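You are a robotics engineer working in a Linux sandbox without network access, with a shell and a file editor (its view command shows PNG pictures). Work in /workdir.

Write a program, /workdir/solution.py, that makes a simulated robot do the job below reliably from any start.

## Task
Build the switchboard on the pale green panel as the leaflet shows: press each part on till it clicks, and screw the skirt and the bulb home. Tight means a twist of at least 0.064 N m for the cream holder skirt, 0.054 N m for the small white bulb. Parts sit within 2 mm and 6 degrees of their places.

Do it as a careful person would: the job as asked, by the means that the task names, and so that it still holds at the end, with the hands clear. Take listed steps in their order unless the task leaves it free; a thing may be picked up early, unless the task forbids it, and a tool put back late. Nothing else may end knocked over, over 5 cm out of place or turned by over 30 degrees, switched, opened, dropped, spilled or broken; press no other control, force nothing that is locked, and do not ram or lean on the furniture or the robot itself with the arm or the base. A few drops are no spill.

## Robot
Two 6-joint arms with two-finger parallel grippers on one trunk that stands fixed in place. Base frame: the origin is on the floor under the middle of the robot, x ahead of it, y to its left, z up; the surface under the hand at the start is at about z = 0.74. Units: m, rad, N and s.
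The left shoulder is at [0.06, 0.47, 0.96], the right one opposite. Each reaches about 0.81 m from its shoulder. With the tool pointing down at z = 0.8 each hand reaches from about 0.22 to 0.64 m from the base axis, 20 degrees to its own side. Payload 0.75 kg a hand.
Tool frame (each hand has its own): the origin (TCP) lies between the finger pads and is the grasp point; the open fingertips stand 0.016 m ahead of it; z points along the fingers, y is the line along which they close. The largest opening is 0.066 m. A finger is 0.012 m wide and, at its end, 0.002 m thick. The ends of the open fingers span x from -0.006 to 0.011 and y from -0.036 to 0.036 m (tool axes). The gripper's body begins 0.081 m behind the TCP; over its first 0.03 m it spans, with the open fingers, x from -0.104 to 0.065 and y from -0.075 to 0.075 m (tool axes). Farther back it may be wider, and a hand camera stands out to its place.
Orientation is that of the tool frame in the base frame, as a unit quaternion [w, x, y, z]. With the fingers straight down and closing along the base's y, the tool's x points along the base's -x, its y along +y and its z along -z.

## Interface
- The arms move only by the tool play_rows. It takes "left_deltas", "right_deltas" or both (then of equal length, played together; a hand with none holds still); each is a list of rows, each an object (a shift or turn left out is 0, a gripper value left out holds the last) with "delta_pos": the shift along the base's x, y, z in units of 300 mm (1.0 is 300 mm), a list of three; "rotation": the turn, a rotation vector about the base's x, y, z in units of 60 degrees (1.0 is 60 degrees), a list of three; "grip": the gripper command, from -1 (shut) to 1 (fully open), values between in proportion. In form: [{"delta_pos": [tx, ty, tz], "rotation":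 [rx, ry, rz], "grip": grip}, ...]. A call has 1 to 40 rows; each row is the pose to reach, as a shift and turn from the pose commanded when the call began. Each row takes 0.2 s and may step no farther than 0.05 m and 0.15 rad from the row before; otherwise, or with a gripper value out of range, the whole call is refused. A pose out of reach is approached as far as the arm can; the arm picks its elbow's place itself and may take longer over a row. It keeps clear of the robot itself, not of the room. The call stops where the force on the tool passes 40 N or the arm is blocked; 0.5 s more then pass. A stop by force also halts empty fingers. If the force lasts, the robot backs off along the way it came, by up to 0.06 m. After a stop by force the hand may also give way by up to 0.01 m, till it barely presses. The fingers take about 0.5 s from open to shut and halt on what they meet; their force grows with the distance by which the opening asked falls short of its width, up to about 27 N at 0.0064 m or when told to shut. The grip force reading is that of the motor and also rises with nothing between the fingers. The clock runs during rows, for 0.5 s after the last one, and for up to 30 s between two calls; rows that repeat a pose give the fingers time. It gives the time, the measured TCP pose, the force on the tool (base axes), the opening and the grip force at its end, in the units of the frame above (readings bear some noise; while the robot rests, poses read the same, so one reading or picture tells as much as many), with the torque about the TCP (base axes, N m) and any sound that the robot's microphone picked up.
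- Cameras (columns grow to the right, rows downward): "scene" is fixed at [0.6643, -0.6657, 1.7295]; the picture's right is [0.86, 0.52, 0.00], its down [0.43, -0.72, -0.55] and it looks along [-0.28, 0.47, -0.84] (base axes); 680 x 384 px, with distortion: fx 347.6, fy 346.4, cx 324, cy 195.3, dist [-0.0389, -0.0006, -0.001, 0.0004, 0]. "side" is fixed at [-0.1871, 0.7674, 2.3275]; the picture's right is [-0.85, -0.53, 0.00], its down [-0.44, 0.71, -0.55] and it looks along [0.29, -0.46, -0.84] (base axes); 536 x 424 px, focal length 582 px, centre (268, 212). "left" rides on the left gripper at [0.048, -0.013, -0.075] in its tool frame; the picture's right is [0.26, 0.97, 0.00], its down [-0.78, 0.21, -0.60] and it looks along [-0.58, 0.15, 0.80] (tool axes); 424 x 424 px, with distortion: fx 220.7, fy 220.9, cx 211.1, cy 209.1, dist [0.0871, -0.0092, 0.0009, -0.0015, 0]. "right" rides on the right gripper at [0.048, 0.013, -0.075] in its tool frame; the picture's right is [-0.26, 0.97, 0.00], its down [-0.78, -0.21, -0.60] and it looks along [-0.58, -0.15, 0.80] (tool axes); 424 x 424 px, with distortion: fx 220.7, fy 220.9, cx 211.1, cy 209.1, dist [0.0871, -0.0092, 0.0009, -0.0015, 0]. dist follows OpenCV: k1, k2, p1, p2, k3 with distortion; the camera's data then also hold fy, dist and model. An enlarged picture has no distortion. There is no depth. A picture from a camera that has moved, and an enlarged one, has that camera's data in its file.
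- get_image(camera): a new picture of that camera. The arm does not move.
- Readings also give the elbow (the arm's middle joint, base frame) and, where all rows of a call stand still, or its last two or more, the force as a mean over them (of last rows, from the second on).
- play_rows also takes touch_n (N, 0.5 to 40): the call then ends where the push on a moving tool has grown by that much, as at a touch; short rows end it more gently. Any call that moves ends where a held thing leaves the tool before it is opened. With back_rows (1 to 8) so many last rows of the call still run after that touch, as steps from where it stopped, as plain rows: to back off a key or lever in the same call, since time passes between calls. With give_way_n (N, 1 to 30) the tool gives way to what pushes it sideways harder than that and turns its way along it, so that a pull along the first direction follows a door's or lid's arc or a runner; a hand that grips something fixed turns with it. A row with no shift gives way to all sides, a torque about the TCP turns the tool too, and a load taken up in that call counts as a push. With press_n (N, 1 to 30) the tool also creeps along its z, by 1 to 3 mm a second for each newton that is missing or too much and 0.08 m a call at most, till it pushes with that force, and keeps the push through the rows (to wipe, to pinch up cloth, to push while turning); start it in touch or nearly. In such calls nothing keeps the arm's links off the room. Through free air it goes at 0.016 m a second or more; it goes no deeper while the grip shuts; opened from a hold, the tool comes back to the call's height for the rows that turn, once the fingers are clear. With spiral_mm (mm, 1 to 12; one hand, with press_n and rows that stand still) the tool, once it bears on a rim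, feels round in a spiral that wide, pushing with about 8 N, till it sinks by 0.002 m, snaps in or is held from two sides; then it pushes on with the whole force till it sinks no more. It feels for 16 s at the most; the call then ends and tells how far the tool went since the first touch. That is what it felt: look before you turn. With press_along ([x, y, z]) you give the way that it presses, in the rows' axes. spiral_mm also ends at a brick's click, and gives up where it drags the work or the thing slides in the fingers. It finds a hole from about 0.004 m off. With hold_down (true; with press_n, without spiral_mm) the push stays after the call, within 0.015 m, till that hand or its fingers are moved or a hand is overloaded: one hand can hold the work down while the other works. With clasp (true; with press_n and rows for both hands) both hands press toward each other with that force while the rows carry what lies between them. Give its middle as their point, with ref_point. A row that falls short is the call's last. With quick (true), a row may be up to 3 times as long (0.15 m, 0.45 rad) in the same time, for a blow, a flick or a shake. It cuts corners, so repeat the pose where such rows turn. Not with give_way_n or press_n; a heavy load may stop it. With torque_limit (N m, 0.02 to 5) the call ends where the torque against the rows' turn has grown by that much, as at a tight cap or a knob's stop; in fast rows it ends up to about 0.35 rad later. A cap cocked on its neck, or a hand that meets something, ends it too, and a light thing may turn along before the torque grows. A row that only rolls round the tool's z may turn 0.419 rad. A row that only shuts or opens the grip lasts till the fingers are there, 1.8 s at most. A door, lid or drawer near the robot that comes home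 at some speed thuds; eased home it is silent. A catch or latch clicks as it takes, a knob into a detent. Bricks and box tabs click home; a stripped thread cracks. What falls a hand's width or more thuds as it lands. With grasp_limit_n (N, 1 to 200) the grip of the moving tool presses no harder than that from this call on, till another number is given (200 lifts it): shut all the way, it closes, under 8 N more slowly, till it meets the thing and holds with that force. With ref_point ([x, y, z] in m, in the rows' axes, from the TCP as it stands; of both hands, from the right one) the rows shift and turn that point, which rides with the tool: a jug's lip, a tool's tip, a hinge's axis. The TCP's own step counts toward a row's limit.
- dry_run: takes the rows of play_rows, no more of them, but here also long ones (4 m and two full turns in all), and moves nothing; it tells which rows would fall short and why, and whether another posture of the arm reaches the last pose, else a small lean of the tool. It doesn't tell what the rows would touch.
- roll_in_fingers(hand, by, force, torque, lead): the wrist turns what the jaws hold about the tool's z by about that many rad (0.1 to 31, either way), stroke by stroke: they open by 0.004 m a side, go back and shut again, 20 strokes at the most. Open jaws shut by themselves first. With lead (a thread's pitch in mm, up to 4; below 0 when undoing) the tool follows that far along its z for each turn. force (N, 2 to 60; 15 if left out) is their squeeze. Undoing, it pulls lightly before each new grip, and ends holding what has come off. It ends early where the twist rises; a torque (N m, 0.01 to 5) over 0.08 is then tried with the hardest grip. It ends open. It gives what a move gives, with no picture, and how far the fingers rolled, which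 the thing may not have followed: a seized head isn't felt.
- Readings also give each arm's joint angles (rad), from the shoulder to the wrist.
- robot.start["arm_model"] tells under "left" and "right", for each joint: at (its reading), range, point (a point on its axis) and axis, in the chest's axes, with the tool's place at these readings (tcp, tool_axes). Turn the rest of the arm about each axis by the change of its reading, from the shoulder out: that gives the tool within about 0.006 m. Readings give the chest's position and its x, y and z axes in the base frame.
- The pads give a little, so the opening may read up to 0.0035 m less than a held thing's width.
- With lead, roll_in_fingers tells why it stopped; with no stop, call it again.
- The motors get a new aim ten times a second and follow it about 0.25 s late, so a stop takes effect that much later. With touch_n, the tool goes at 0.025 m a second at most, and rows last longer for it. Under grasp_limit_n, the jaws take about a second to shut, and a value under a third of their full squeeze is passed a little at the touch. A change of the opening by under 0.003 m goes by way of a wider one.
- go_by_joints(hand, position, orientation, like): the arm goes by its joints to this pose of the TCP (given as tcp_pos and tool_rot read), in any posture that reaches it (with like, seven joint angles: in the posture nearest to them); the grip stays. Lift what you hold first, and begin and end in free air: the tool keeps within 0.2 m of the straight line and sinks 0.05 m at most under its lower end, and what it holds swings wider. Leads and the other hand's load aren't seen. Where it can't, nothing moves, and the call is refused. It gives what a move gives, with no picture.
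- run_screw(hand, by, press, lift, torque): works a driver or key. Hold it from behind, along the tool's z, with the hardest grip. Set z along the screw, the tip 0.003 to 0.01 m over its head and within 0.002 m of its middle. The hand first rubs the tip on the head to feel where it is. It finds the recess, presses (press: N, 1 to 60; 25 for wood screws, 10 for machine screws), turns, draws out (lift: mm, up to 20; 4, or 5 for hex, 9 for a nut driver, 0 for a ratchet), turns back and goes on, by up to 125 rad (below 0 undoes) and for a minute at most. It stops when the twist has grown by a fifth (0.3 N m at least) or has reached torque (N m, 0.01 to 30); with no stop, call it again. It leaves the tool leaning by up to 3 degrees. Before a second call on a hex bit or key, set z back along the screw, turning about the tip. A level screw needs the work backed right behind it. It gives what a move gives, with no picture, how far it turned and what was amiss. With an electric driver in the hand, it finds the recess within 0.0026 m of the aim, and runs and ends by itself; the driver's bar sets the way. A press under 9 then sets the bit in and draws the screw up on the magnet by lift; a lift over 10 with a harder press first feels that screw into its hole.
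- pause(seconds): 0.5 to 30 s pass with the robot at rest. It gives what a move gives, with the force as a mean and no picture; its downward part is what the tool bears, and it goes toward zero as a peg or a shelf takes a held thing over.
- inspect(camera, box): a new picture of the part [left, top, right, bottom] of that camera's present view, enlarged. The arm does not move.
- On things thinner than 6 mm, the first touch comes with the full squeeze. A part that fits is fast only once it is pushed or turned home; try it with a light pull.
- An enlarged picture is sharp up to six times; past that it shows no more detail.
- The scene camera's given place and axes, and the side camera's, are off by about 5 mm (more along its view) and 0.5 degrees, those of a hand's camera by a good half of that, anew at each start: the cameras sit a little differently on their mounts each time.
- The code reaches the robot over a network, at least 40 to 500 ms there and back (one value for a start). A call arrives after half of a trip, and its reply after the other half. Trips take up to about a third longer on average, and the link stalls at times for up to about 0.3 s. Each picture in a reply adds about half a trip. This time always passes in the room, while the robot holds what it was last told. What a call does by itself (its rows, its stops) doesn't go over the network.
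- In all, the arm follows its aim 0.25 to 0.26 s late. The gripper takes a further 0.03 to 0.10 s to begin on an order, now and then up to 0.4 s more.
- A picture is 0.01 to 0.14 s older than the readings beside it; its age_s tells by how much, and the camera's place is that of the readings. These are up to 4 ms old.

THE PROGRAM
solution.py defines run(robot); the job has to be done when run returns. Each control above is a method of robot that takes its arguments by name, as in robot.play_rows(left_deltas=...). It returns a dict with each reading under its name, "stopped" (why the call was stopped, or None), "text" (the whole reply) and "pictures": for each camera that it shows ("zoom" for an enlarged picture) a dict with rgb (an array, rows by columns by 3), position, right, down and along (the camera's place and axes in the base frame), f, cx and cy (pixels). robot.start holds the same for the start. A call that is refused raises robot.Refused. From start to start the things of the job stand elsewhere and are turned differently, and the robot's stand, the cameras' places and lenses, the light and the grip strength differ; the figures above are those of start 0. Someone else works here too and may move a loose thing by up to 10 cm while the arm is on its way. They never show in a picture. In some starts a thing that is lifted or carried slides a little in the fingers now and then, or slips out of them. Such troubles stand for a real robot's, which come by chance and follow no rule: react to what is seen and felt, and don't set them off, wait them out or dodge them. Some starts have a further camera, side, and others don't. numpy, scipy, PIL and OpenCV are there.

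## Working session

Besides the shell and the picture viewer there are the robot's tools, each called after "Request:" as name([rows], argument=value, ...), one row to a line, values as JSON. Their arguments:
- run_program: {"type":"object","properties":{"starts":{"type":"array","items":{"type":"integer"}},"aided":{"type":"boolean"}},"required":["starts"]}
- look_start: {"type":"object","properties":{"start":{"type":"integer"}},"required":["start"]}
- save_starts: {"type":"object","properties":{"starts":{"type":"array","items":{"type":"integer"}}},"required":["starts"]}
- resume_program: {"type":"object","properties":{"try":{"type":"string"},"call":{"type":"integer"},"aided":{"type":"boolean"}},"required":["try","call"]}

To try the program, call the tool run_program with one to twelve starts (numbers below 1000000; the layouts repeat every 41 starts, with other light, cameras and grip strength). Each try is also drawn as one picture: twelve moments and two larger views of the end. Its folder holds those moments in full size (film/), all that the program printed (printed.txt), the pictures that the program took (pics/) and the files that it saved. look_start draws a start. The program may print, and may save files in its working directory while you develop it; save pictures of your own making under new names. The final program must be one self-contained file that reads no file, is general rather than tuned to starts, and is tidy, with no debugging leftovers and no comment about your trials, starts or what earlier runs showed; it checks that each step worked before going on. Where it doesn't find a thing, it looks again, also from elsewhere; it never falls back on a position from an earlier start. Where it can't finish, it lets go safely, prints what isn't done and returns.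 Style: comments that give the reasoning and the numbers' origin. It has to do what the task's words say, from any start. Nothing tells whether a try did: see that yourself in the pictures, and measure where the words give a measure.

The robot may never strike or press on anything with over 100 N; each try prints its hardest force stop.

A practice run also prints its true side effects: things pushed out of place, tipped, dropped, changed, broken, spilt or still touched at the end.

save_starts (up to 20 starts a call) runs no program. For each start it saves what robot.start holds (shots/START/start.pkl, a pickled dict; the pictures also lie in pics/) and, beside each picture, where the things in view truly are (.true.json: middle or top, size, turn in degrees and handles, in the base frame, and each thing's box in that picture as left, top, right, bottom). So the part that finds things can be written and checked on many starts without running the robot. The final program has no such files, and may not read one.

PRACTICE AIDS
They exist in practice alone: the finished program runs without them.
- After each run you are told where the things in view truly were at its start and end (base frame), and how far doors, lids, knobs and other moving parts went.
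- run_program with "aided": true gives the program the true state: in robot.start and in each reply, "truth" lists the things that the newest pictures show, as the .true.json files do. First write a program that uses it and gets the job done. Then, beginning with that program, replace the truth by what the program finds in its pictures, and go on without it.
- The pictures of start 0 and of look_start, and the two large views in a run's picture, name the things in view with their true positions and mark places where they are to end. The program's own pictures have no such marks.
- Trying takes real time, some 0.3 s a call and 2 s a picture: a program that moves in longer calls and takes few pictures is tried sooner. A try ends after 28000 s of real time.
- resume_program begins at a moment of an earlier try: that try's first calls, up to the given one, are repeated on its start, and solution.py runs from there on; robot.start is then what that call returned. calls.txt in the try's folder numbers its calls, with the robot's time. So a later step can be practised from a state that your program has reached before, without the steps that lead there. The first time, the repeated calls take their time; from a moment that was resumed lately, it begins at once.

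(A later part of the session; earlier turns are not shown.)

```bash
cd /workdir && cat src/g_plan.py src/h_work.py
```

```text
# ---------------------------------------------------------------------------------------------
# Planning grasps
# ---------------------------------------------------------------------------------------------

# The middle of the patch on which the fingertips bear (tool frame).
PINCH = np.array([2.5, 0, 11]) * MM
# How much wider than the part the fingers stand to take it, and to let it go in its seat.
TAKING_GAP, LEAVING_GAP = 11 * MM, 5 * MM
# What setting a part down and taking it again costs, in the units of rate_poses.
REGRASP = 7.0


class Grasps:
    """Ways to hold a kind of part: tool poses in its frame, with their widths and costs.

    The part's own symmetry gives the rest of them, such as those with the hand turned round.
    """

    def __init__(self, kind):
        half_x, half_y, low, high = kind.band
        heights = np.linspace(low + 4.5 * MM, high - 2 * MM, 3 if high - low > 10 * MM else 2)
        faces = [(0, half_y, half_x), (np.pi / 2, half_x, half_y)][:2 if len(kind.turns) == 2 else 1]
        rows = []
        for (azimuth, half, length), lean, z in itertools.product(faces, np.arange(-180, 180, 7.5), heights):
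            rotation = spin(2, azimuth) @ spin(1, lean * DEG) @ DOWNWARD
            for aside in (0,) if kind.shape.rounded else (0, -0.45 * length, 0.45 * length):
                point = spin(2, azimuth) @ [aside, 0, z]
                # A deep grip across the narrow side, over the middle, is the steadiest.
                cost = (z - heights[0]) / (12 * MM) + 2.5 * (aside != 0) + 0.8 * (half > length)
                rows.append((frame(rotation, point - rotation @ PINCH), 2 * half, cost))
        self.poses, self.widths, self.costs = map(np.array, zip(*rows))
        keep = self.widths + TAKING_GAP <= FULL_OPENING
        for width in np.unique(self.widths):
            which = self.widths == width
            own = clearance(self.poses[which], hand_at(width + 4 * MM), kind.solids(np.eye(4)))
            keep[which] &= own > 0.8 * MM
        self.poses, self.widths, self.costs = self.poses[keep], self.widths[keep], self.costs[keep]


def way_out(tools):
    """The direction nearest to straight up along which open fingers leave what is between them."""
    closing = tools[..., :3, 1]
    return unit(UP - closing * closing[..., 2:])


def rate_poses(arm, tools, openings, solids):
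    """What working at each of the tool poses costs; infinite where the arm or hand can't be."""
    costs = np.full(len(tools), np.inf)
    # Beyond 60 degrees of lean the hand meets the table, and so it does rolled by 40 degrees.
    ids = np.flatnonzero((tools[:, 2, 2] < -0.47) & (np.abs(tools[:, 2, 1]) < 0.64))
    q = arm.joints_for(tools[ids])
    room = np.minimum(arm.room(q), arm.room(arm.joints_for(shifted(tools[ids], 0.03 * UP))) + 0.02)
    fits = (room > 0.02) & (np.abs(q[:, 3]) < 1.9)
    ids, q, room = ids[fits], q[fits], room[fits]
    # Near a straight elbow or wrist the arm is less exact and reads more friction.
    costs[ids] = (3 * (1 + tools[ids, 2, 2]) + 12 * tools[ids, 2, 1] ** 2 + 0.4 * q[:, 3] ** 2
                  + 8 * np.maximum(0.15 - room, 0) + 6 * np.maximum(0.55 - q[:, 4], 0)
                  + 4 * np.maximum(1.0 - q[:, 2], 0))
    body = clearance(tools[ids], HAND_BODY, solids, 16 * MM)
    costs[ids] += np.where(body > 4 * MM, 3 * (1 - body / (16 * MM)) ** 2, np.inf)
    ids = ids[np.isfinite(costs[ids])]
    for opening in np.unique(openings[ids]):
        which = ids[openings[ids] == opening]
        tips = clearance(tools[which], fingers_at(opening), solids, 5 * MM)
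        costs[which] += np.where(tips > 0.8 * MM, 4 * (1 - tips / (5 * MM)) ** 2, np.inf)
    return costs


def rate_places(arm, kind, places, grasps, openings, solids):
    """For each place of a part and each grasp: the least cost, and which of its turns has it."""
    costs = []
    for some in np.array_split(places, len(places) // 16 + 1):
        tools = (some[:, None] @ kind.turns)[:, :, None] @ grasps
        spread = np.broadcast_to(openings, tools.shape[:3]).ravel()
        costs.append(rate_poses(arm, tools.reshape(-1, 4, 4), spread, solids).reshape(tools.shape[:3]))
    costs = np.concatenate(costs)
    return costs.min(1), costs.argmin(1)


def levelled(thing):
    """A round part's pose, turned about its own axis so that its x is level."""
    if not thing.kind.shape.rounded:
        return thing.pose
    return thing.pose @ frame(spin(2, np.arctan2(-thing.pose[2, 0], thing.pose[2, 1])))


def free_spots(arms, room, thing, rng):
    """Bare, flat places (x, y) to set the thing down on: some for both arms, some for each."""
    radius = thing.kind.shape.radius
    # This range of the panel's frame keeps off the table's edge and off the cables.
    local = rng.uniform((-0.162 + radius, -0.52, 0), (0.2, 0.33, 0), (1500, 3))
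    spots = carry(room.panel, local)
    spots[:, 2] = room.floor(spots)
    rim = room.floor(spots[:, None] + (radius + 4 * MM) * spin(2, np.arange(8) * np.pi / 4)[:, 0])
    solids = [s for name, s in room.fixtures().items() if name not in ("table", "board")]
    solids += [s for t in room.things if t is not thing for s in t.kind.solids(t.pose)]
    free = np.min([solid.distance(spots + 6 * MM * UP) for solid in solids], 0) - radius
    good = (np.ptp(rim, axis=1) < 1 * MM) & (free > 10 * MM) & (spots[:, 2] < room.panel[2, 3] - 5 * MM)
    spots, crowding = spots[good, :2], np.maximum(45 * MM - free[good], 0)
    # At 0.43 m from its shoulder a hand can lean to all sides.
    astray = np.abs([np.linalg.norm(spots - arm.shoulder[:2], axis=1) - 0.43 for arm in arms])
    chosen, taken = [], np.zeros(len(spots))
    for awkward in [astray.max(0)] * 4 + list(astray) * 2:
        chosen.append(spots[(awkward + 3 * crowding + taken).argmin()])
        taken += np.linalg.norm(spots - chosen[-1], axis=1) < 60 * MM
    return np.array(chosen)


class Planner:
    """The cheapest way of one thing to its seat, if need be by way of places on the table.

    Setting it down and taking it again hands it to the other arm, turns it, or, with the hand
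    leaning first one way and then the other, stands it up.
    """

    def __init__(self, arms, room, thing, seat, rng):
        self.arms, self.room, self.thing, self.seat, self.rng = arms, room, thing, seat, rng
        self.kind, self.grasps = thing.kind, Grasps(thing.kind)
        self.solids = {arm: room.solids(arm, thing) for arm in arms}
        self.places, self.to_go = seat[None][:0], np.zeros(0)

    def rate(self, arm, places, grasps, openings):
        return rate_places(arm, self.kind, places, grasps, openings, self.solids[arm])

    def add_places(self):
        """Lay out the places on the table, and the cost from each of them to the seat."""
        kind, grasps = self.kind, self.grasps
        yaws = np.arange(0, 360 / len(kind.turns), 15) * DEG
        rotations = list(spin(2, yaws))
        if self.thing.pose[2, 2] < 0.8:
            rotations += list(spin(2, np.arange(0, 360, 30) * DEG) @ kind.rests[1])
        spots = free_spots(self.arms, self.room, self.thing, self.rng)
        self.places = resting(kind.shape, np.tile(rotations, (len(spots), 1, 1)),
                              np.repeat(spots, len(rotations), 0), self.room)
        there = np.hstack([self.rate(arm, self.places, grasps.poses, grasps.widths + TAKING_GAP)[0]
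                           + grasps.costs / 2 for arm in self.arms])
        holding = np.hstack([self.rate(arm, self.seat[None], grasps.poses, grasps.widths + LEAVING_GAP)[0][0]
                             + grasps.costs / 2 for arm in self.arms])
        for _ in range(5):
            self.to_go = REGRASP + (there + holding).min(1)
            holding = np.minimum(holding, (there + self.to_go[:, None]).min(0))
        self.holding = dict(zip(self.arms, np.split(holding, len(self.arms))))

    def taking(self):
        """The arm, the thing's pose to count from, and the grasp with its width."""
        grasps, pose = self.grasps, levelled(self.thing)
        takes = {arm: self.rate(arm, pose[None], grasps.poses, grasps.widths + TAKING_GAP)
                 for arm in self.arms}
        if not len(self.places):
            self.holding = {arm: self.rate(arm, self.seat[None], grasps.poses, grasps.widths + LEAVING_GAP)[0][0]
                            + grasps.costs / 2 for arm in self.arms}
        totals = np.array([takes[arm][0][0] + grasps.costs / 2 + self.holding[arm] for arm in self.arms])
        if totals.min() > REGRASP + 2 and not len(self.places):
            self.add_places()
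            return self.taking()
        if not np.isfinite(totals.min()):
            raise Trouble(f"no grasp takes the {self.thing.name} to its seat")
        which, k = np.unravel_index(totals.argmin(), totals.shape)
        arm = self.arms[which]
        log('  plan', arm.name, 'total %.1f take %.1f' % (totals.min(), takes[arm][0][0, k]), 'pinch', carry(grasps.poses[k], PINCH[None])[0] * 1e3, 'lean in part %.0f' % (angle_between(grasps.poses[k, :3, 2], -UP) / DEG), np.sign(grasps.poses[k, 2, 0]), 'w %.0f' % (grasps.widths[k] * 1e3))  #DEV
        return arm, pose @ self.kind.turns[takes[arm][1][0, k]], grasps.poses[k], grasps.widths[k]

    def placing(self, hold, seat, seat_too):
        """Where the thing goes next as it is really held, and whether that is its seat."""
        arm, grasp, width = hold.arm, hold.grasp, hold.width
        cost, turned = self.rate(arm, seat[None], grasp[None], np.array([width + LEAVING_GAP]))
        direct = cost[0, 0] if seat_too else np.inf
        if direct > REGRASP + 2 and not len(self.places):
            self.add_places()
        if len(self.places):
            costs, turns = self.rate(arm, self.places, grasp[None], np.array([width + TAKING_GAP]))
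            k = (costs[:, 0] + np.minimum(self.to_go, 99)).argmin()
            log('  place: direct %.1f via %.1f + %.1f' % (direct, costs[k, 0], self.to_go[k]), self.places[k, :3, 3], 'up %.1f' % self.places[k, 2, 2])  #DEV
            if costs[k, 0] + min(self.to_go[k], 99) < direct:
                return self.places[k] @ self.kind.turns[turns[k, 0]], False
        if not np.isfinite(direct):
            raise Trouble(f"no place for the {self.thing.name} as it is held")
        return seat @ self.kind.turns[turned[0, 0]], True


def find_way(arm, goal, points, solids):
    """Joint angles, a row apart, that take the points (tool frame) clear of the solids to the goal.

    The lowest way wins, so that a part that slips has not far to fall. If none leaves 15 mm,
    or as much as its two ends do, the widest is taken.
    """
    start, best = arm.q, (-np.inf, None)
    need = min(15 * MM, 0.85 * clearance(arm.pose_at(np.array([start, goal])), points, solids).min())
    heights = (0, 0.025, 0.05, 0.09, 0.14, 0.22)
    for first, last, fold in sorted(itertools.product(heights, heights, (0, 0.35, 0.7)),
                                    key=lambda way: way[0] + way[1] + 0.3 * way[2]):
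        corners = np.array([start, arm.raised(start, first), arm.raised(goal, last), goal])
        # Folding the elbow draws the hand in, away from the leaflet.
        middle = corners[1:3].mean(0) + fold * np.array([0, -0.6, 1, 0, -0.4, 0])
        corners = np.insert(corners, 2, np.clip(middle, JOINT_LOW, JOINT_HIGH) if fold else middle, 0)
        fine = np.vstack([np.linspace(a, b, int(np.abs(b - a).max() / 0.035) + 2)
                          for a, b in zip(corners, corners[1:])])
        least = clearance(arm.pose_at(fine[::4]), points, solids, 0.02).min()
        if least > best[0]:
            least = clearance(arm.pose_at(fine), points, solids, 0.02).min()
            best = max(best, (least, corners), key=lambda entry: entry[0])
        if best[0] >= need:
            break
    least, corners = best
    if least < min(need, 3 * MM):
        raise Trouble("no free way for the hand")
    return [q for a, b in zip(corners, corners[1:]) if (a != b).any() for q in arm.joint_line(a, b)] or [goal]
# ---------------------------------------------------------------------------------------------
# Getting about and looking
# ---------------------------------------------------------------------------------------------

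# The leaflet's steps: the part, its seat, how high it sits above the panel, and over what
# depth it slides in (mm).
STEPS = [("breaker", "breaker", 0, 4), ("white base", "white base", 0, 4),
         ("brown base", "brown base", 0, 4), ("white carrier", "white base", 8, 11),
         ("brown carrier", "brown base", 8, 11), ("switch", "switch 1", 0, 4),
         ("switch", "switch 2", 0, 4), ("switch", "switch 3", 0, 4), ("bush", "bush 1", 0, 4),
         ("bush", "bush 2", 0, 4), ("regulator", "regulator", 0, 4), ("lamp body", "lamp body", 0, 4),
         ("knob", "regulator", 24, 10), ("lens", "lamp body", 15, 10), ("holder", "holder", 0, 4),
         ("outlet base", "outlet base", 0, 4), ("skirt", "holder", 15, 23),
         ("cover", "outlet base", 13, 7), ("bulb", "holder", 18.5, 20)]


def square(middle, half_x, half_y):
    return middle + np.array([(a * half_x, b * half_y, 0) for a in (-1, 1) for b in (-1, 1)])


class Eyes:
    """Moves the hands through free air and keeps the picture of the room up to date."""

    def __init__(self, robot):
        self.robot, self.arms = robot, [Arm(robot, name) for name in ("right", "left")]
        self.kinds, self.rng = part_kinds(), np.random.default_rng(0)
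        self.wanted = [step[0] for step in STEPS]
        self.active = None
        # The panel stands about here; this only tells the first look where to go.
        self.room = Room(frame(position=(0.41, 0.08, PANEL_Z)))

    # ----- getting about

    def parked(self, arm):
        return arm.joints_for(frame(spin(2, 0.3 * arm.side) @ DOWNWARD, (0.3, 0.55 * arm.side, 1.0)))

    def travel(self, arm, goal, opening=None, hold=None, rest=1):
        """Take the arm, and what it holds, to joint angles, with the other arm parked."""
        if self.active not in (arm, None):
            self.travel(self.active, self.parked(self.active), rest=0)
        self.active = arm
        points = hand_at(max(arm.width, opening or 0))
        if hold:
            points = np.vstack([points, hold.spots[::2]])
        solids = self.room.solids(arm, hold and hold.thing)
        arm.follow(find_way(arm, goal, points, solids), rest, opening)

    def nearest_arm(self, point):
        """The arm whose shoulder is nearer, with 8 cm allowed for the one that is at work."""
        return min(self.arms, key=lambda arm: np.linalg.norm(arm.shoulder - point) - 0.08 * (arm is self.active))

    def view_of(self, arm, target, half, distances, sight=-UP):
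        """Look at a square round the target, as nearly along the line of sight as the room allows."""
        q, tools, sights = aimed_poses(arm, target, distances, self.rng, 4000, 70 * DEG)
        order = np.argsort(angle_between(sights, sight) + 0.12 * np.abs(q - arm.q).sum(1))[:200]
        order = order[clearance(tools[order], hand_at(FULL_OPENING), self.room.solids(arm)) > 25 * MM]
        if not len(order):
            return None
        self.travel(arm, q[order[0]], FULL_OPENING)
        return arm.look(target + half * np.r_[np.eye(3), -np.eye(3)], 1.0)

    # ----- calibrating

    def find_panel(self):
        for y in (0, -0.12, 0.12, -0.06, 0.06, -0.2, 0.2):
            target = np.array([0.44, y, PANEL_Z])
            view = self.view_of(self.nearest_arm(target), target, 0.19, (0.3, 0.36))
            match = view and match_dots(view)
            if match:
                return frame(position=(view.on_level(match[1], PANEL_Z) - DOTS[match[0]]).mean(0))
        raise Trouble("the panel is not to be seen")

    def sight_panel(self, arm, count=12):
        """Look at the panel's dots from postures that differ as much as they can."""
        middle = carry(self.room.panel, DOTS).mean(0)
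        q, tools, _ = aimed_poses(arm, middle, (0.21, 0.36), self.rng, 6000)
        # The arm is not calibrated yet and may be 3 cm from where it is thought to be.
        q = q[clearance(tools, HAND_BODY, self.room.solids(arm), 0.04) > 0.035]
        q = q[clearance(arm.pose_at(q), fingers_at(FULL_OPENING), self.room.solids(arm), 0.04) > 0.035]
        chosen = [0]
        while len(chosen) < count:
            apart = np.linalg.norm((q[:, None] - q[chosen]) * [3, 3, 2, 1.5, 1.5, 0.5], axis=2)
            chosen.append(apart.min(1).argmax())
        for posture in sorted(q[chosen], key=lambda posture: posture[5] * -np.sign(arm.q[5])):
            self.travel(arm, posture, rest=2)
            view = arm.look(square(middle, 0.085, 0.125), 1.0)
            match = match_dots(view)
            if match:
                yield (arm, view, *match)

    def calibrate(self):
        for arm in self.arms:
            arm.jump(self.parked(arm))
        self.room = Room(self.find_panel())
        sightings = []
        for arm in sorted(self.arms, key=lambda arm: arm is not self.active):
            own = list(self.sight_panel(arm))
            if len(own) < 8:
                own += self.sight_panel(arm)
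            if len(own) < 6:
                raise Trouble(f"the {arm.name} hand sees too little of the panel")
            sightings += own
        panel, misfit = calibrate(sightings)
        log('cal', len(sightings), panel[:3, 3], turn_vector(panel[:3, :3]) / DEG, misfit * 1e3)  #DEV
        if misfit > 1.5 * MM:
            raise Trouble("the arms could not be calibrated")
        self.room = Room(panel)

    # ----- finding parts

    def update(self, views, near=None, within=np.inf):
        """Replace the loose things near a point by those that the views show there."""
        room = self.room
        room.things = [t for t in room.things
                       if t.seated or near is not None and np.linalg.norm((t.middle - near)[:2]) > within]
        kinds = {name: self.kinds[name] for name in dict.fromkeys(self.wanted)}
        found = find_things(views, room, kinds, self.rng, near, within + 25 * MM)
        room.things += found
        show_found(self, views, found)  #DEV
        return found

    def survey(self):
        """Look over the whole table, row by row, on a lattice that differs each time."""
        lattice = [(x, y, 0) for k, y in enumerate(np.arange(-0.58, 0.4, 0.16))
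                   for x in (-0.09, 0.07, 0.23)[::(-1) ** k]]
        targets = carry(self.room.panel, lattice + self.rng.uniform(-0.02, 0.02, 3) * [1, 1, 0])
        targets[:, 2], views = BOARD_Z, []
        for arm in sorted(self.arms, key=lambda arm: arm is not self.active):
            own = targets[targets[:, 1] * arm.side > 0][::-arm.side]
            views += [self.view_of(arm, target, 0.13, (0.28, 0.33)) for target in own]
        views = [view for view in views if view]
        leaflet = find_leaflet(views, self.room.panel)
        if leaflet is not None:
            self.room.leaflet, self.room.leaflet_doubt = leaflet, np.zeros(3)
        self.update(views)
        self.room.unseen = []

    def look_round(self, point, half, distances, within):
        """Look at a place from above and from aside, and take over what lies there."""
        arm = self.nearest_arm(point)
        aslant = spin(2, self.rng.choice([-1, 1]) * 60 * DEG) @ unit((point - arm.shoulder) * [1, 1, 0])
        views = [self.view_of(arm, point, half, distances, sight) for sight in (-UP, 0.7 * aslant - UP)]
        views = [view for view in views if view]
        return self.update(views, point, within) if views else []

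    def search_near(self, point):
        """A part that is moved, or that falls, stays within about 12 cm of where it was."""
        self.look_round(np.r_[point[:2], BOARD_Z], 0.16, (0.27, 0.33), 0.14)

    def examine(self, thing):
        """Look closely at a thing that has been seen from afar; search near by if it has gone."""
        radius = thing.kind.shape.radius
        found = self.look_round(thing.middle, radius + 25 * MM, (0.14, 0.2), 12 * MM + radius / 2)
        for other in found:
            other.examined = np.linalg.norm(other.middle - thing.middle) < 25 * MM
        self.room.things = [t for t in self.room.things if not (t.examined and t.quality < 0.33)]
        if not any(other.examined for other in found) and thing.quality > 0.3:
            self.search_near(thing.middle)

    def locate(self, name, seat):
        """A loose part of this name, freshly examined."""
        family = next(colours for _, colours in FAMILIES if self.kinds[name].colour in colours)
        for thing in self.room.loose():
            thing.examined = False
        for _ in range(3):
            for _ in range(8):
                loose = self.room.loose()
                named = [t for t in loose if t.name == name]
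                if any(t.examined for t in named):
                    return next(t for t in named if t.examined)
                # Failing the name, it may have been taken for another part of its colour.
                named = named or [t for t in loose if t.kind.colour in family and not t.examined and (
                    t.quality < 0.45 or [u.name for u in loose].count(t.name) > self.wanted.count(t.name))]
                if not named:
                    break
                self.examine(min(named, key=lambda t: np.linalg.norm(t.middle - seat[:3, 3]) - t.quality))
            self.survey()
        raise Trouble(f"the {name} is not to be found")
```

```bash
cd /workdir && cat src/i_sight.py src/j_hands.py
```

```text
# ---------------------------------------------------------------------------------------------
# Seeing from close by
# ---------------------------------------------------------------------------------------------

class Hold:
    """A thing in a hand. `grasp` is the tool's pose in the thing's frame."""

    def __init__(self, arm, thing, grasp, width):
        self.arm, self.thing, self.grasp, self.width = arm, thing, grasp, width
        self.share, self.failures = 0.0, 0

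    @property
    def pose(self):
        return self.arm.pose @ inverse(self.grasp)

    @property
    def spots(self):
        """Points on the thing, in the tool frame."""
        return carry(inverse(self.grasp), self.thing.kind.shape.spots)

    @property
    def foot(self):
        """The middle of the thing's bottom, in the tool frame."""
        return inverse(self.grasp)[:3, 3]

    def height(self, seat):
        return (self.pose - seat)[2, 3]

    @property
    def firm(self):
        # The pads give, so the opening reads up to 3.5 mm under the part's width.
        return self.arm.grip < 0 and self.width - 5 * MM < self.arm.width < self.width + 2.5 * MM


def rim(kind, at):
    """A seat's rim, which leaves its part 0.2 mm of play, and the dot in its middle."""
    half = kind.blocks[0, :1 if kind.shape.rounded else 2] / MM
    return [sweep(["green", (*half + 2.4, 0), (*half + 2.4, 4.2), (*half + 2.2, 4.2), (*half + 0.2, 2),
                   (*half + 0.2, 0)], at), plate("black", *at, 0, 4)]


def best_fit(shape, starts, view, doubt, screens, blurs):
    """The best of the fits from several starting poses, of which the first is the expected one."""
    view.doubt, fits = 0.05 * MM, []
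    for start in starts:
        pose, share = fit(shape, start, [view], doubt, [screens], blurs, starts[0])
        fits.append((shifted(pose, view.shift), share))
    return max(fits, key=lambda entry: entry[1])


def around(pose, reach):
    """The pose, and four more that are shifted from it along the diagonals."""
    return shifted(pose, np.r_[[[0, 0, 0]], square(0, reach, reach)])


class Sight(Eyes):
    """Measures parts and seats with the camera of the hand that works on them."""

    def see_lying(self, arm, thing, pose):
        """The pose of a thing under the hand, as this hand's camera has it from here."""
        shape = thing.kind.shape
        view = arm.look(carry(pose, shape.corners), 1.2 + 15 * MM / shape.radius)
        seen, share = best_fit(shape, around(pose, 3 * MM), view, lying_doubt(4, 1.5, 1.5, 4),
                               np.vstack([view.screens, self.room.screens()]), (2.5, 2, 1.5, 1, 0.7, 0.5, 0.35))
        show('lying', view, [(shape, seen)], 'share %.2f' % share, (seen - pose)[:3, 3] * 1e3)  #DEV
        if share < 0.3:
            raise Trouble(f"the {thing.name} is not where it was")
        return seen

    def see_held(self, hold, view=None):
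        """Bring the grasp up to date from the hand's camera."""
        shape = hold.thing.kind.shape
        view = view or hold.arm.look(carry(hold.pose, shape.corners), 1.2 + 8 * MM / shape.radius)

        def search(moves, slide, swivel):
            # Between the fingers a part slides along their faces and swivels about their line.
            axes = np.kron(np.eye(2), view.tool[:3, :3])
            spread = np.r_[np.array([slide, 1, slide]) * MM, np.array([2, swivel, 2]) * DEG]
            moves = np.array(list(moves), float)
            starts = (view.tool @ frame(spin(1, moves[:, 3] * DEG), PINCH + moves[:, :3] * MM)
                      @ frame(position=-PINCH) @ inverse(hold.grasp))
            return best_fit(shape, starts, view, axes @ np.diag(spread ** 2) @ axes.T, view.screens,
                            (2, 1.5, 1, 0.7, 0.5, 0.35, 0.25))

        seen, share = search([(0, 0, 0, 0), (0, 2, 0, 0), (0, -2, 0, 0), (3, 0, 0, 0), (-3, 0, 0, 0),
                              (0, 0, 3, 0), (0, 0, -3, 0)], 2.5, 6)
        if share < max(0.45, 0.8 * hold.share):
            far = search(itertools.product((0, -4, 4, -8, 8), (0,), (0, -4, 4, 8), (0, -14, 14, -28, 28)), 7, 20)
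            log('    wide %.2f -> %.2f' % (share, far[1]))  #DEV
            if far[1] > share + 0.08:
                seen, share = far
        show('held', view, [(shape, seen)], 'share %.2f w %.1f' % (share, hold.arm.width * 1e3), change(inverse(hold.grasp), inverse(view.tool) @ seen, shape))  #DEV
        if share < 0.3:
            raise Trouble(f"the {hold.thing.name} is not in the fingers as it should be")
        hold.grasp, hold.share = inverse(seen) @ view.tool, share

    def panel_shape(self, point, reach, without=None):
        """The rims, dots and seated parts round a point, in the panel's frame."""
        to_panel, sweeps = inverse(self.room.panel), []
        local = carry(to_panel, point[None])[0]
        for name, seat, height, _ in STEPS:
            if height == 0 and np.linalg.norm(np.array(SEATS[seat]) * MM - local[:2]) < reach:
                sweeps += rim(self.kinds[name], SEATS[seat])
        for thing in self.room.things:
            place = (to_panel @ thing.pose)[:3, 3]
            if thing.seated and thing is not without and np.linalg.norm((place - local)[:2]) < reach:
                sweeps += [(faces + place, *rest) for faces, *rest in thing.kind.shape.sweeps]
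        return Shape(*sweeps)

    def see_panel(self, view, point, thing, pose):
        """The motion from where the panel is thought to be to where this view has it.

        The thing at the given pose hides some of it.
        """
        panel, shape = self.room.panel, self.panel_shape(point, 85 * MM, thing)
        screens = np.vstack([view.screens, carry_faces(pose, thing.kind.shape.faces)])
        seen, share = best_fit(shape, around(panel, 1.8 * MM), view, lying_doubt(3, 1.5, 0.7, 1), screens,
                               (2, 1.4, 1, 0.7, 0.5, 0.35))
        motion = seen @ inverse(panel)
        show('panel', view, [(shape, seen)], 'share %.2f' % share, (carry(motion, point[None])[0] - point) * 1e3, turn_vector(motion[:3, :3]) / DEG, screens=screens)  #DEV
        if share < 0.3:
            raise Trouble("the seat is not to be made out")
        return motion

    def see_both(self, hold, seat):
        """The grasp and the seat from one picture, so that the arm's own errors drop out."""
        shape, point = hold.thing.kind.shape, seat[:3, 3]
        rims = square(point, *[shape.radius + 15 * MM] * 2)
        view = hold.arm.look(np.vstack([carry(hold.pose, shape.corners), rims]), 1.1)
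        self.see_held(hold, view)
        return self.see_panel(view, point, hold.thing, view.tool @ inverse(hold.grasp)) @ seat

    def see_seated(self, arm, thing, seat):
        """The seat as this hand has it from here, and the thing's pose counted from that."""
        shape, point = thing.kind.shape, seat[:3, 3]
        rims = square(np.r_[point[:2], PANEL_Z], *[shape.radius + 15 * MM] * 2)
        view = arm.look(np.vstack([carry(thing.pose, shape.corners), rims]), 1.1)
        motion = self.see_panel(view, point, thing, thing.pose)
        starts = shifted(motion @ thing.pose, np.array([0, -3, 3, 6])[:, None] * MM * UP)
        screens = np.vstack([view.screens, carry_faces(motion, self.room.screens(thing))])
        seen, share = best_fit(shape, starts, view, lying_doubt(0.7, 4, 3, 2), screens, (2, 1.4, 1, 0.7, 0.5, 0.35))
        show('seated', view, [(shape, seen)], 'share %.2f' % share, (inverse(motion @ seat) @ seen)[:3, 3] * 1e3, turn_vector((inverse(motion @ seat) @ seen)[:3, :3]) / DEG, screens=screens)  #DEV
        if share < 0.25:
            raise Trouble(f"the {thing.name} is not to be seen in its seat")
        return motion @ seat, inverse(motion @ seat) @ seen

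    def find_panel_again(self):
        """Measure the whole panel anew, in case the board has been pushed."""
        panel, middle = self.room.panel, carry(self.room.panel, DOTS).mean(0)
        view = self.view_of(self.nearest_arm(middle), middle, 0.14, (0.26, 0.32))
        if view:
            shape = self.panel_shape(middle, 0.3)
            starts = np.r_[around(panel, 4 * MM), around(panel, 9 * MM)[1:]]
            seen, share = best_fit(shape, starts, view, lying_doubt(10, 0.5, 0.1, 3), view.screens,
                                   (4, 3, 2, 1.4, 1, 0.7, 0.5))
            show('again', view, [(shape, seen)], 'share %.2f' % share, (seen - panel)[:3, 3] * 1e3)  #DEV
            if share > 0.35:
                self.room.move_panel(seen @ inverse(panel), middle)
# ---------------------------------------------------------------------------------------------
# Handling the parts
# ---------------------------------------------------------------------------------------------

# Grip forces in N: one that closes slowly on a seated part, and the value that lifts the limit.
GENTLE, HARDEST = 7, 200


class Hands(Sight):
    """Takes parts, sets them down and presses them on."""

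    hold = None
    # How many catches should be holding by now.
    due = 0

    @property
    def loose_catches(self):
        return self.due - sum(arm.snaps - arm.pops for arm in self.arms)

    def hover_over(self, arm, tool, way, least, points, solids):
        """The lowest pose along a way from the tool's that leaves room to arrive from aside."""
        poses = shifted(tool, (least + np.array([0, 0.012, 0.025, 0.04]))[:, None] * way)
        room = clearance(poses, points, solids, 12 * MM) - (arm.room(arm.joints_for(poses)) < 0)
        return poses[room.argmax()]

    def come_over(self, arm, tool, opening):
        hover = self.hover_over(arm, tool, way_out(tool), 30 * MM, hand_at(opening), self.room.solids(arm))
        self.travel(arm, arm.joints_for(hover), opening)

    def come_down(self, arm, tool):
        arm.move(shifted(tool, 18 * MM * way_out(tool)), 0.008)
        arm.move(shifted(tool, 3 * MM * way_out(tool)), 0.006)
        left = arm.settle(tool, PINCH, 1 * MM)
        log('  at', (arm.pose - tool)[:3, 3] * 1e3, arm.force)  #DEV
        if left > 4 * MM:
            raise Trouble("the fingers have met something")

    def let_go(self, arm, opening):
        arm.open_to(opening, grasp_limit_n=HARDEST)
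        self.hold = None
        arm.move(shifted(arm.pose, 30 * MM * way_out(arm.pose)), 0.008)

    def take(self, arm, thing, pose, grasp, width):
        self.come_over(arm, pose @ grasp, width + TAKING_GAP)
        thing.pose = self.see_lying(arm, thing, pose)
        self.come_down(arm, thing.pose @ grasp)
        arm.open_to(0)
        self.hold = hold = Hold(arm, thing, inverse(thing.pose) @ arm.pose, width)
        if hold.firm:
            arm.move(shifted(arm.pose, 25 * MM * UP), 0.01)
        if not hold.firm:
            raise Trouble(f"the {thing.name} is not in the fingers")
        self.see_held(hold)

    def bring(self, hold, goal, height):
        """Carry the thing to at least this height over its goal."""
        arm = hold.arm
        hover = self.hover_over(arm, goal @ hold.grasp, UP, height, np.vstack([hand_at(arm.width), hold.spots]),
                                self.room.solids(arm, hold.thing))
        self.travel(arm, arm.joints_for(hover), hold=hold)
        if not hold.firm:
            raise Trouble(f"the {hold.thing.name} has left the fingers")

    def check_grasp(self, hold, goal, planned):
        """A part that has slid on the way may need the hand where it can't be."""
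        distance, angle = gap(hold.grasp, planned)
        if distance > 2.5 * MM or angle > 4 * DEG:
            cost = rate_poses(hold.arm, (goal @ hold.grasp)[None], np.array([hold.width + LEAVING_GAP]),
                              self.room.solids(hold.arm, hold.thing))
            if not np.isfinite(cost[0]):
                raise Trouble(f"the {hold.thing.name} has slid in the fingers")

    def set_down(self, hold, place):
        arm, planned = hold.arm, hold.grasp
        self.bring(hold, place, 20 * MM)
        # A part that can't be made out in the fingers is put down as it was last seen.
        if hold.failures < 3:
            self.see_held(hold)
            self.check_grasp(hold, place, planned)
        tool = place @ hold.grasp
        arm.move(shifted(tool, 6 * MM * UP), 0.008)
        # Aiming 1.5 mm too low makes sure of the touch, at a force of 2 to 3 N.
        arm.move(shifted(tool, -1.5 * MM * UP), 0.003, free=False)
        log('  down', (arm.pose - tool)[:3, 3] * 1e3, arm.force)  #DEV
        hold.thing.pose = place
        self.let_go(arm, hold.width + TAKING_GAP)

    def line_up(self, hold, seat, depth):
        """Bring the thing to 3 mm above the seat's mouth; gives the seat as it is seen there."""
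        arm, planned = hold.arm, hold.grasp
        self.bring(hold, seat, depth + 18 * MM)
        seen = self.see_both(hold, seat)
        for height in (9 * MM, 6 * MM, 6 * MM):
            self.check_grasp(hold, seat, planned)
            before = seen @ hold.grasp
            arm.move(shifted(before, (depth + height) * UP), 0.006)
            state(arm, hold.grasp, seen, 'near')  #DEV
            seen = self.see_both(hold, seat)
            if gap(before, seen @ hold.grasp)[0] < 1.5 * MM:
                break
        # Half of what was seen is put down to the arm's errors, half to the board having slid.
        self.room.move_panel(seen @ inverse(seat), seat[:3, 3], 0.5)
        for height in (5.5 * MM, 3 * MM):
            if hold.height(seen) > depth + height + 1 * MM:
                arm.steer(shifted(seen @ hold.grasp, (depth + height) * UP), hold.foot)
                state(arm, hold.grasp, seen, 'step')  #DEV
        arm.settle(shifted(seen @ hold.grasp, (depth + 3 * MM) * UP), hold.foot)
        state(arm, hold.grasp, seen, 'mouth')  #DEV
        return seen

    def slide_in(self, hold, seat, height):
        """Lower the thing to a height over its seat, pressing no harder than about 4 N.

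        Where it hangs on an edge, it feels round for the way in. Tells whether it got there.
        """
        arm, snaps, misses = hold.arm, hold.arm.snaps, 0
        while hold.height(seat) > height and arm.snaps == snaps:
            if misses > 5:
                return False
            before = hold.height(seat)
            aside = (misses > 1) * spin(2, misses * np.pi / 2) @ [1.5 * MM, 0, 0]
            down = max(before - 3 * MM, height - 1.2 * MM)
            arm.steer(shifted(seat @ hold.grasp, down * UP + aside), hold.foot, free=False)
            state(arm, hold.grasp, seat, 'in%d' % misses)  #DEV
            misses += hold.height(seat) > before - 0.7 * MM
        return True

    def press(self, arm):
        """Push straight down, harder and harder, till all catches hold."""
        # The servos are springs: these aims press with each force in turn.
        slack = arm.read - arm.lag_after(np.array([0, 1, 0, 0, 0, 0]))
        give = arm.jacobian(arm.q)[:3].T @ -UP / STIFFNESS
        start = arm.pose  #DEV
        for force in (4, 8, 12, 16, 20, 24):
            if self.loose_catches <= 0 or arm.play([slack + force * give]):
                break
            log('     F%d' % force, arm.astray(start) * 1e3, arm.force)  #DEV
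        arm.relax()

    def press_on(self, hold, seat, depth):
        """Slide the part into its seat and press till it clicks."""
        arm, seat = hold.arm, self.line_up(hold, seat, depth)
        snaps = arm.snaps
        try:
            self.slide_in(hold, seat, 7.5 * MM if 'carrier' in hold.thing.name else 2.5 * MM)
            self.press(arm)
            state(arm, hold.grasp, seat, 'relaxed')  #DEV
        finally:
            # Once it has clicked it must not be lifted again: the panel would come with it.
            hold.thing.seated = arm.snaps > snaps
        if not hold.thing.seated:
            raise Trouble(f"the {hold.thing.name} did not click")

    def push_home(self, thing, opening=1 * MM, top=None):
        """Press on the top of a part in its seat with the fingertips."""
        top = thing.kind.blocks[:, 3].max() if top is None else top
        leans, azimuths = np.mgrid[-52.5:53:7.5, 0:360:15].reshape(2, -1) * DEG
        rotations = spin(2, azimuths) @ spin(1, leans) @ DOWNWARD
        # The tips' end runs from x = -2 to 7 mm; under a leaning hand its lower corner bears.
        tips = ([2.5, 0, 16] - np.sign(leans)[:, None] * [4.5, 0, 0]) * MM
        touches = frame(rotations, top * UP - (rotations @ tips[..., None])[..., 0])
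        choices = []
        for arm in self.arms:
            tools = thing.pose @ touches
            costs = rate_poses(arm, tools, np.full(len(tools), opening), self.room.solids(arm, thing))
            costs += 0.7 * np.abs(arm.joints_for(tools) - arm.q).sum(1) + 3 * (arm is not self.active)
            choices.append((costs.min(), arm, costs.argmin()))
        cost, arm, k = min(choices, key=lambda choice: choice[0])
        if not np.isfinite(cost):
            raise Trouble(f"no hand can press on the {thing.name}")
        self.come_over(arm, thing.pose @ touches[k], opening)
        seat, astray = self.see_seated(arm, thing, thing.pose)
        tool = shifted(seat @ touches[k], astray[2, 3] * UP)
        arm.move(shifted(tool, 9 * MM * UP), 0.008)
        arm.settle(shifted(tool, 4 * MM * UP), tips[k])
        arm.steer(shifted(tool, -0.5 * MM * UP), tips[k], free=False)
        log('    tips', arm.astray(tool, tips[k]) * 1e3, arm.force)  #DEV
        self.press(arm)
        arm.move(shifted(arm.pose, 25 * MM * UP), 0.008)

    def press_again(self, thing):
        """Take hold of a part in its seat, gently so as not to jolt it, and press it home."""
        grasps, choices = Grasps(thing.kind), []
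        openings = grasps.widths + LEAVING_GAP + 2 * MM
        for arm in self.arms:
            costs, turns = rate_places(arm, thing.kind, thing.pose[None], grasps.poses, openings,
                                       self.room.solids(arm, thing))
            k = (costs[0] + grasps.costs).argmin()
            choices.append((costs[0, k] + grasps.costs[k] + (arm is not self.active), arm,
                            thing.kind.turns[turns[0, k]] @ grasps.poses[k], openings[k]))
        cost, arm, grasp, opening = min(choices, key=lambda choice: choice[0])
        if np.isfinite(cost):
            self.come_over(arm, thing.pose @ grasp, opening)
            seat, astray = self.see_seated(arm, thing, thing.pose)
            self.come_down(arm, shifted(seat @ grasp, max(astray[2, 3], 0) * UP))
            arm.open_to(0, grasp_limit_n=GENTLE)
            arm.open_to(0, grasp_limit_n=HARDEST)
            self.press(arm)
            self.let_go(arm, opening)
```

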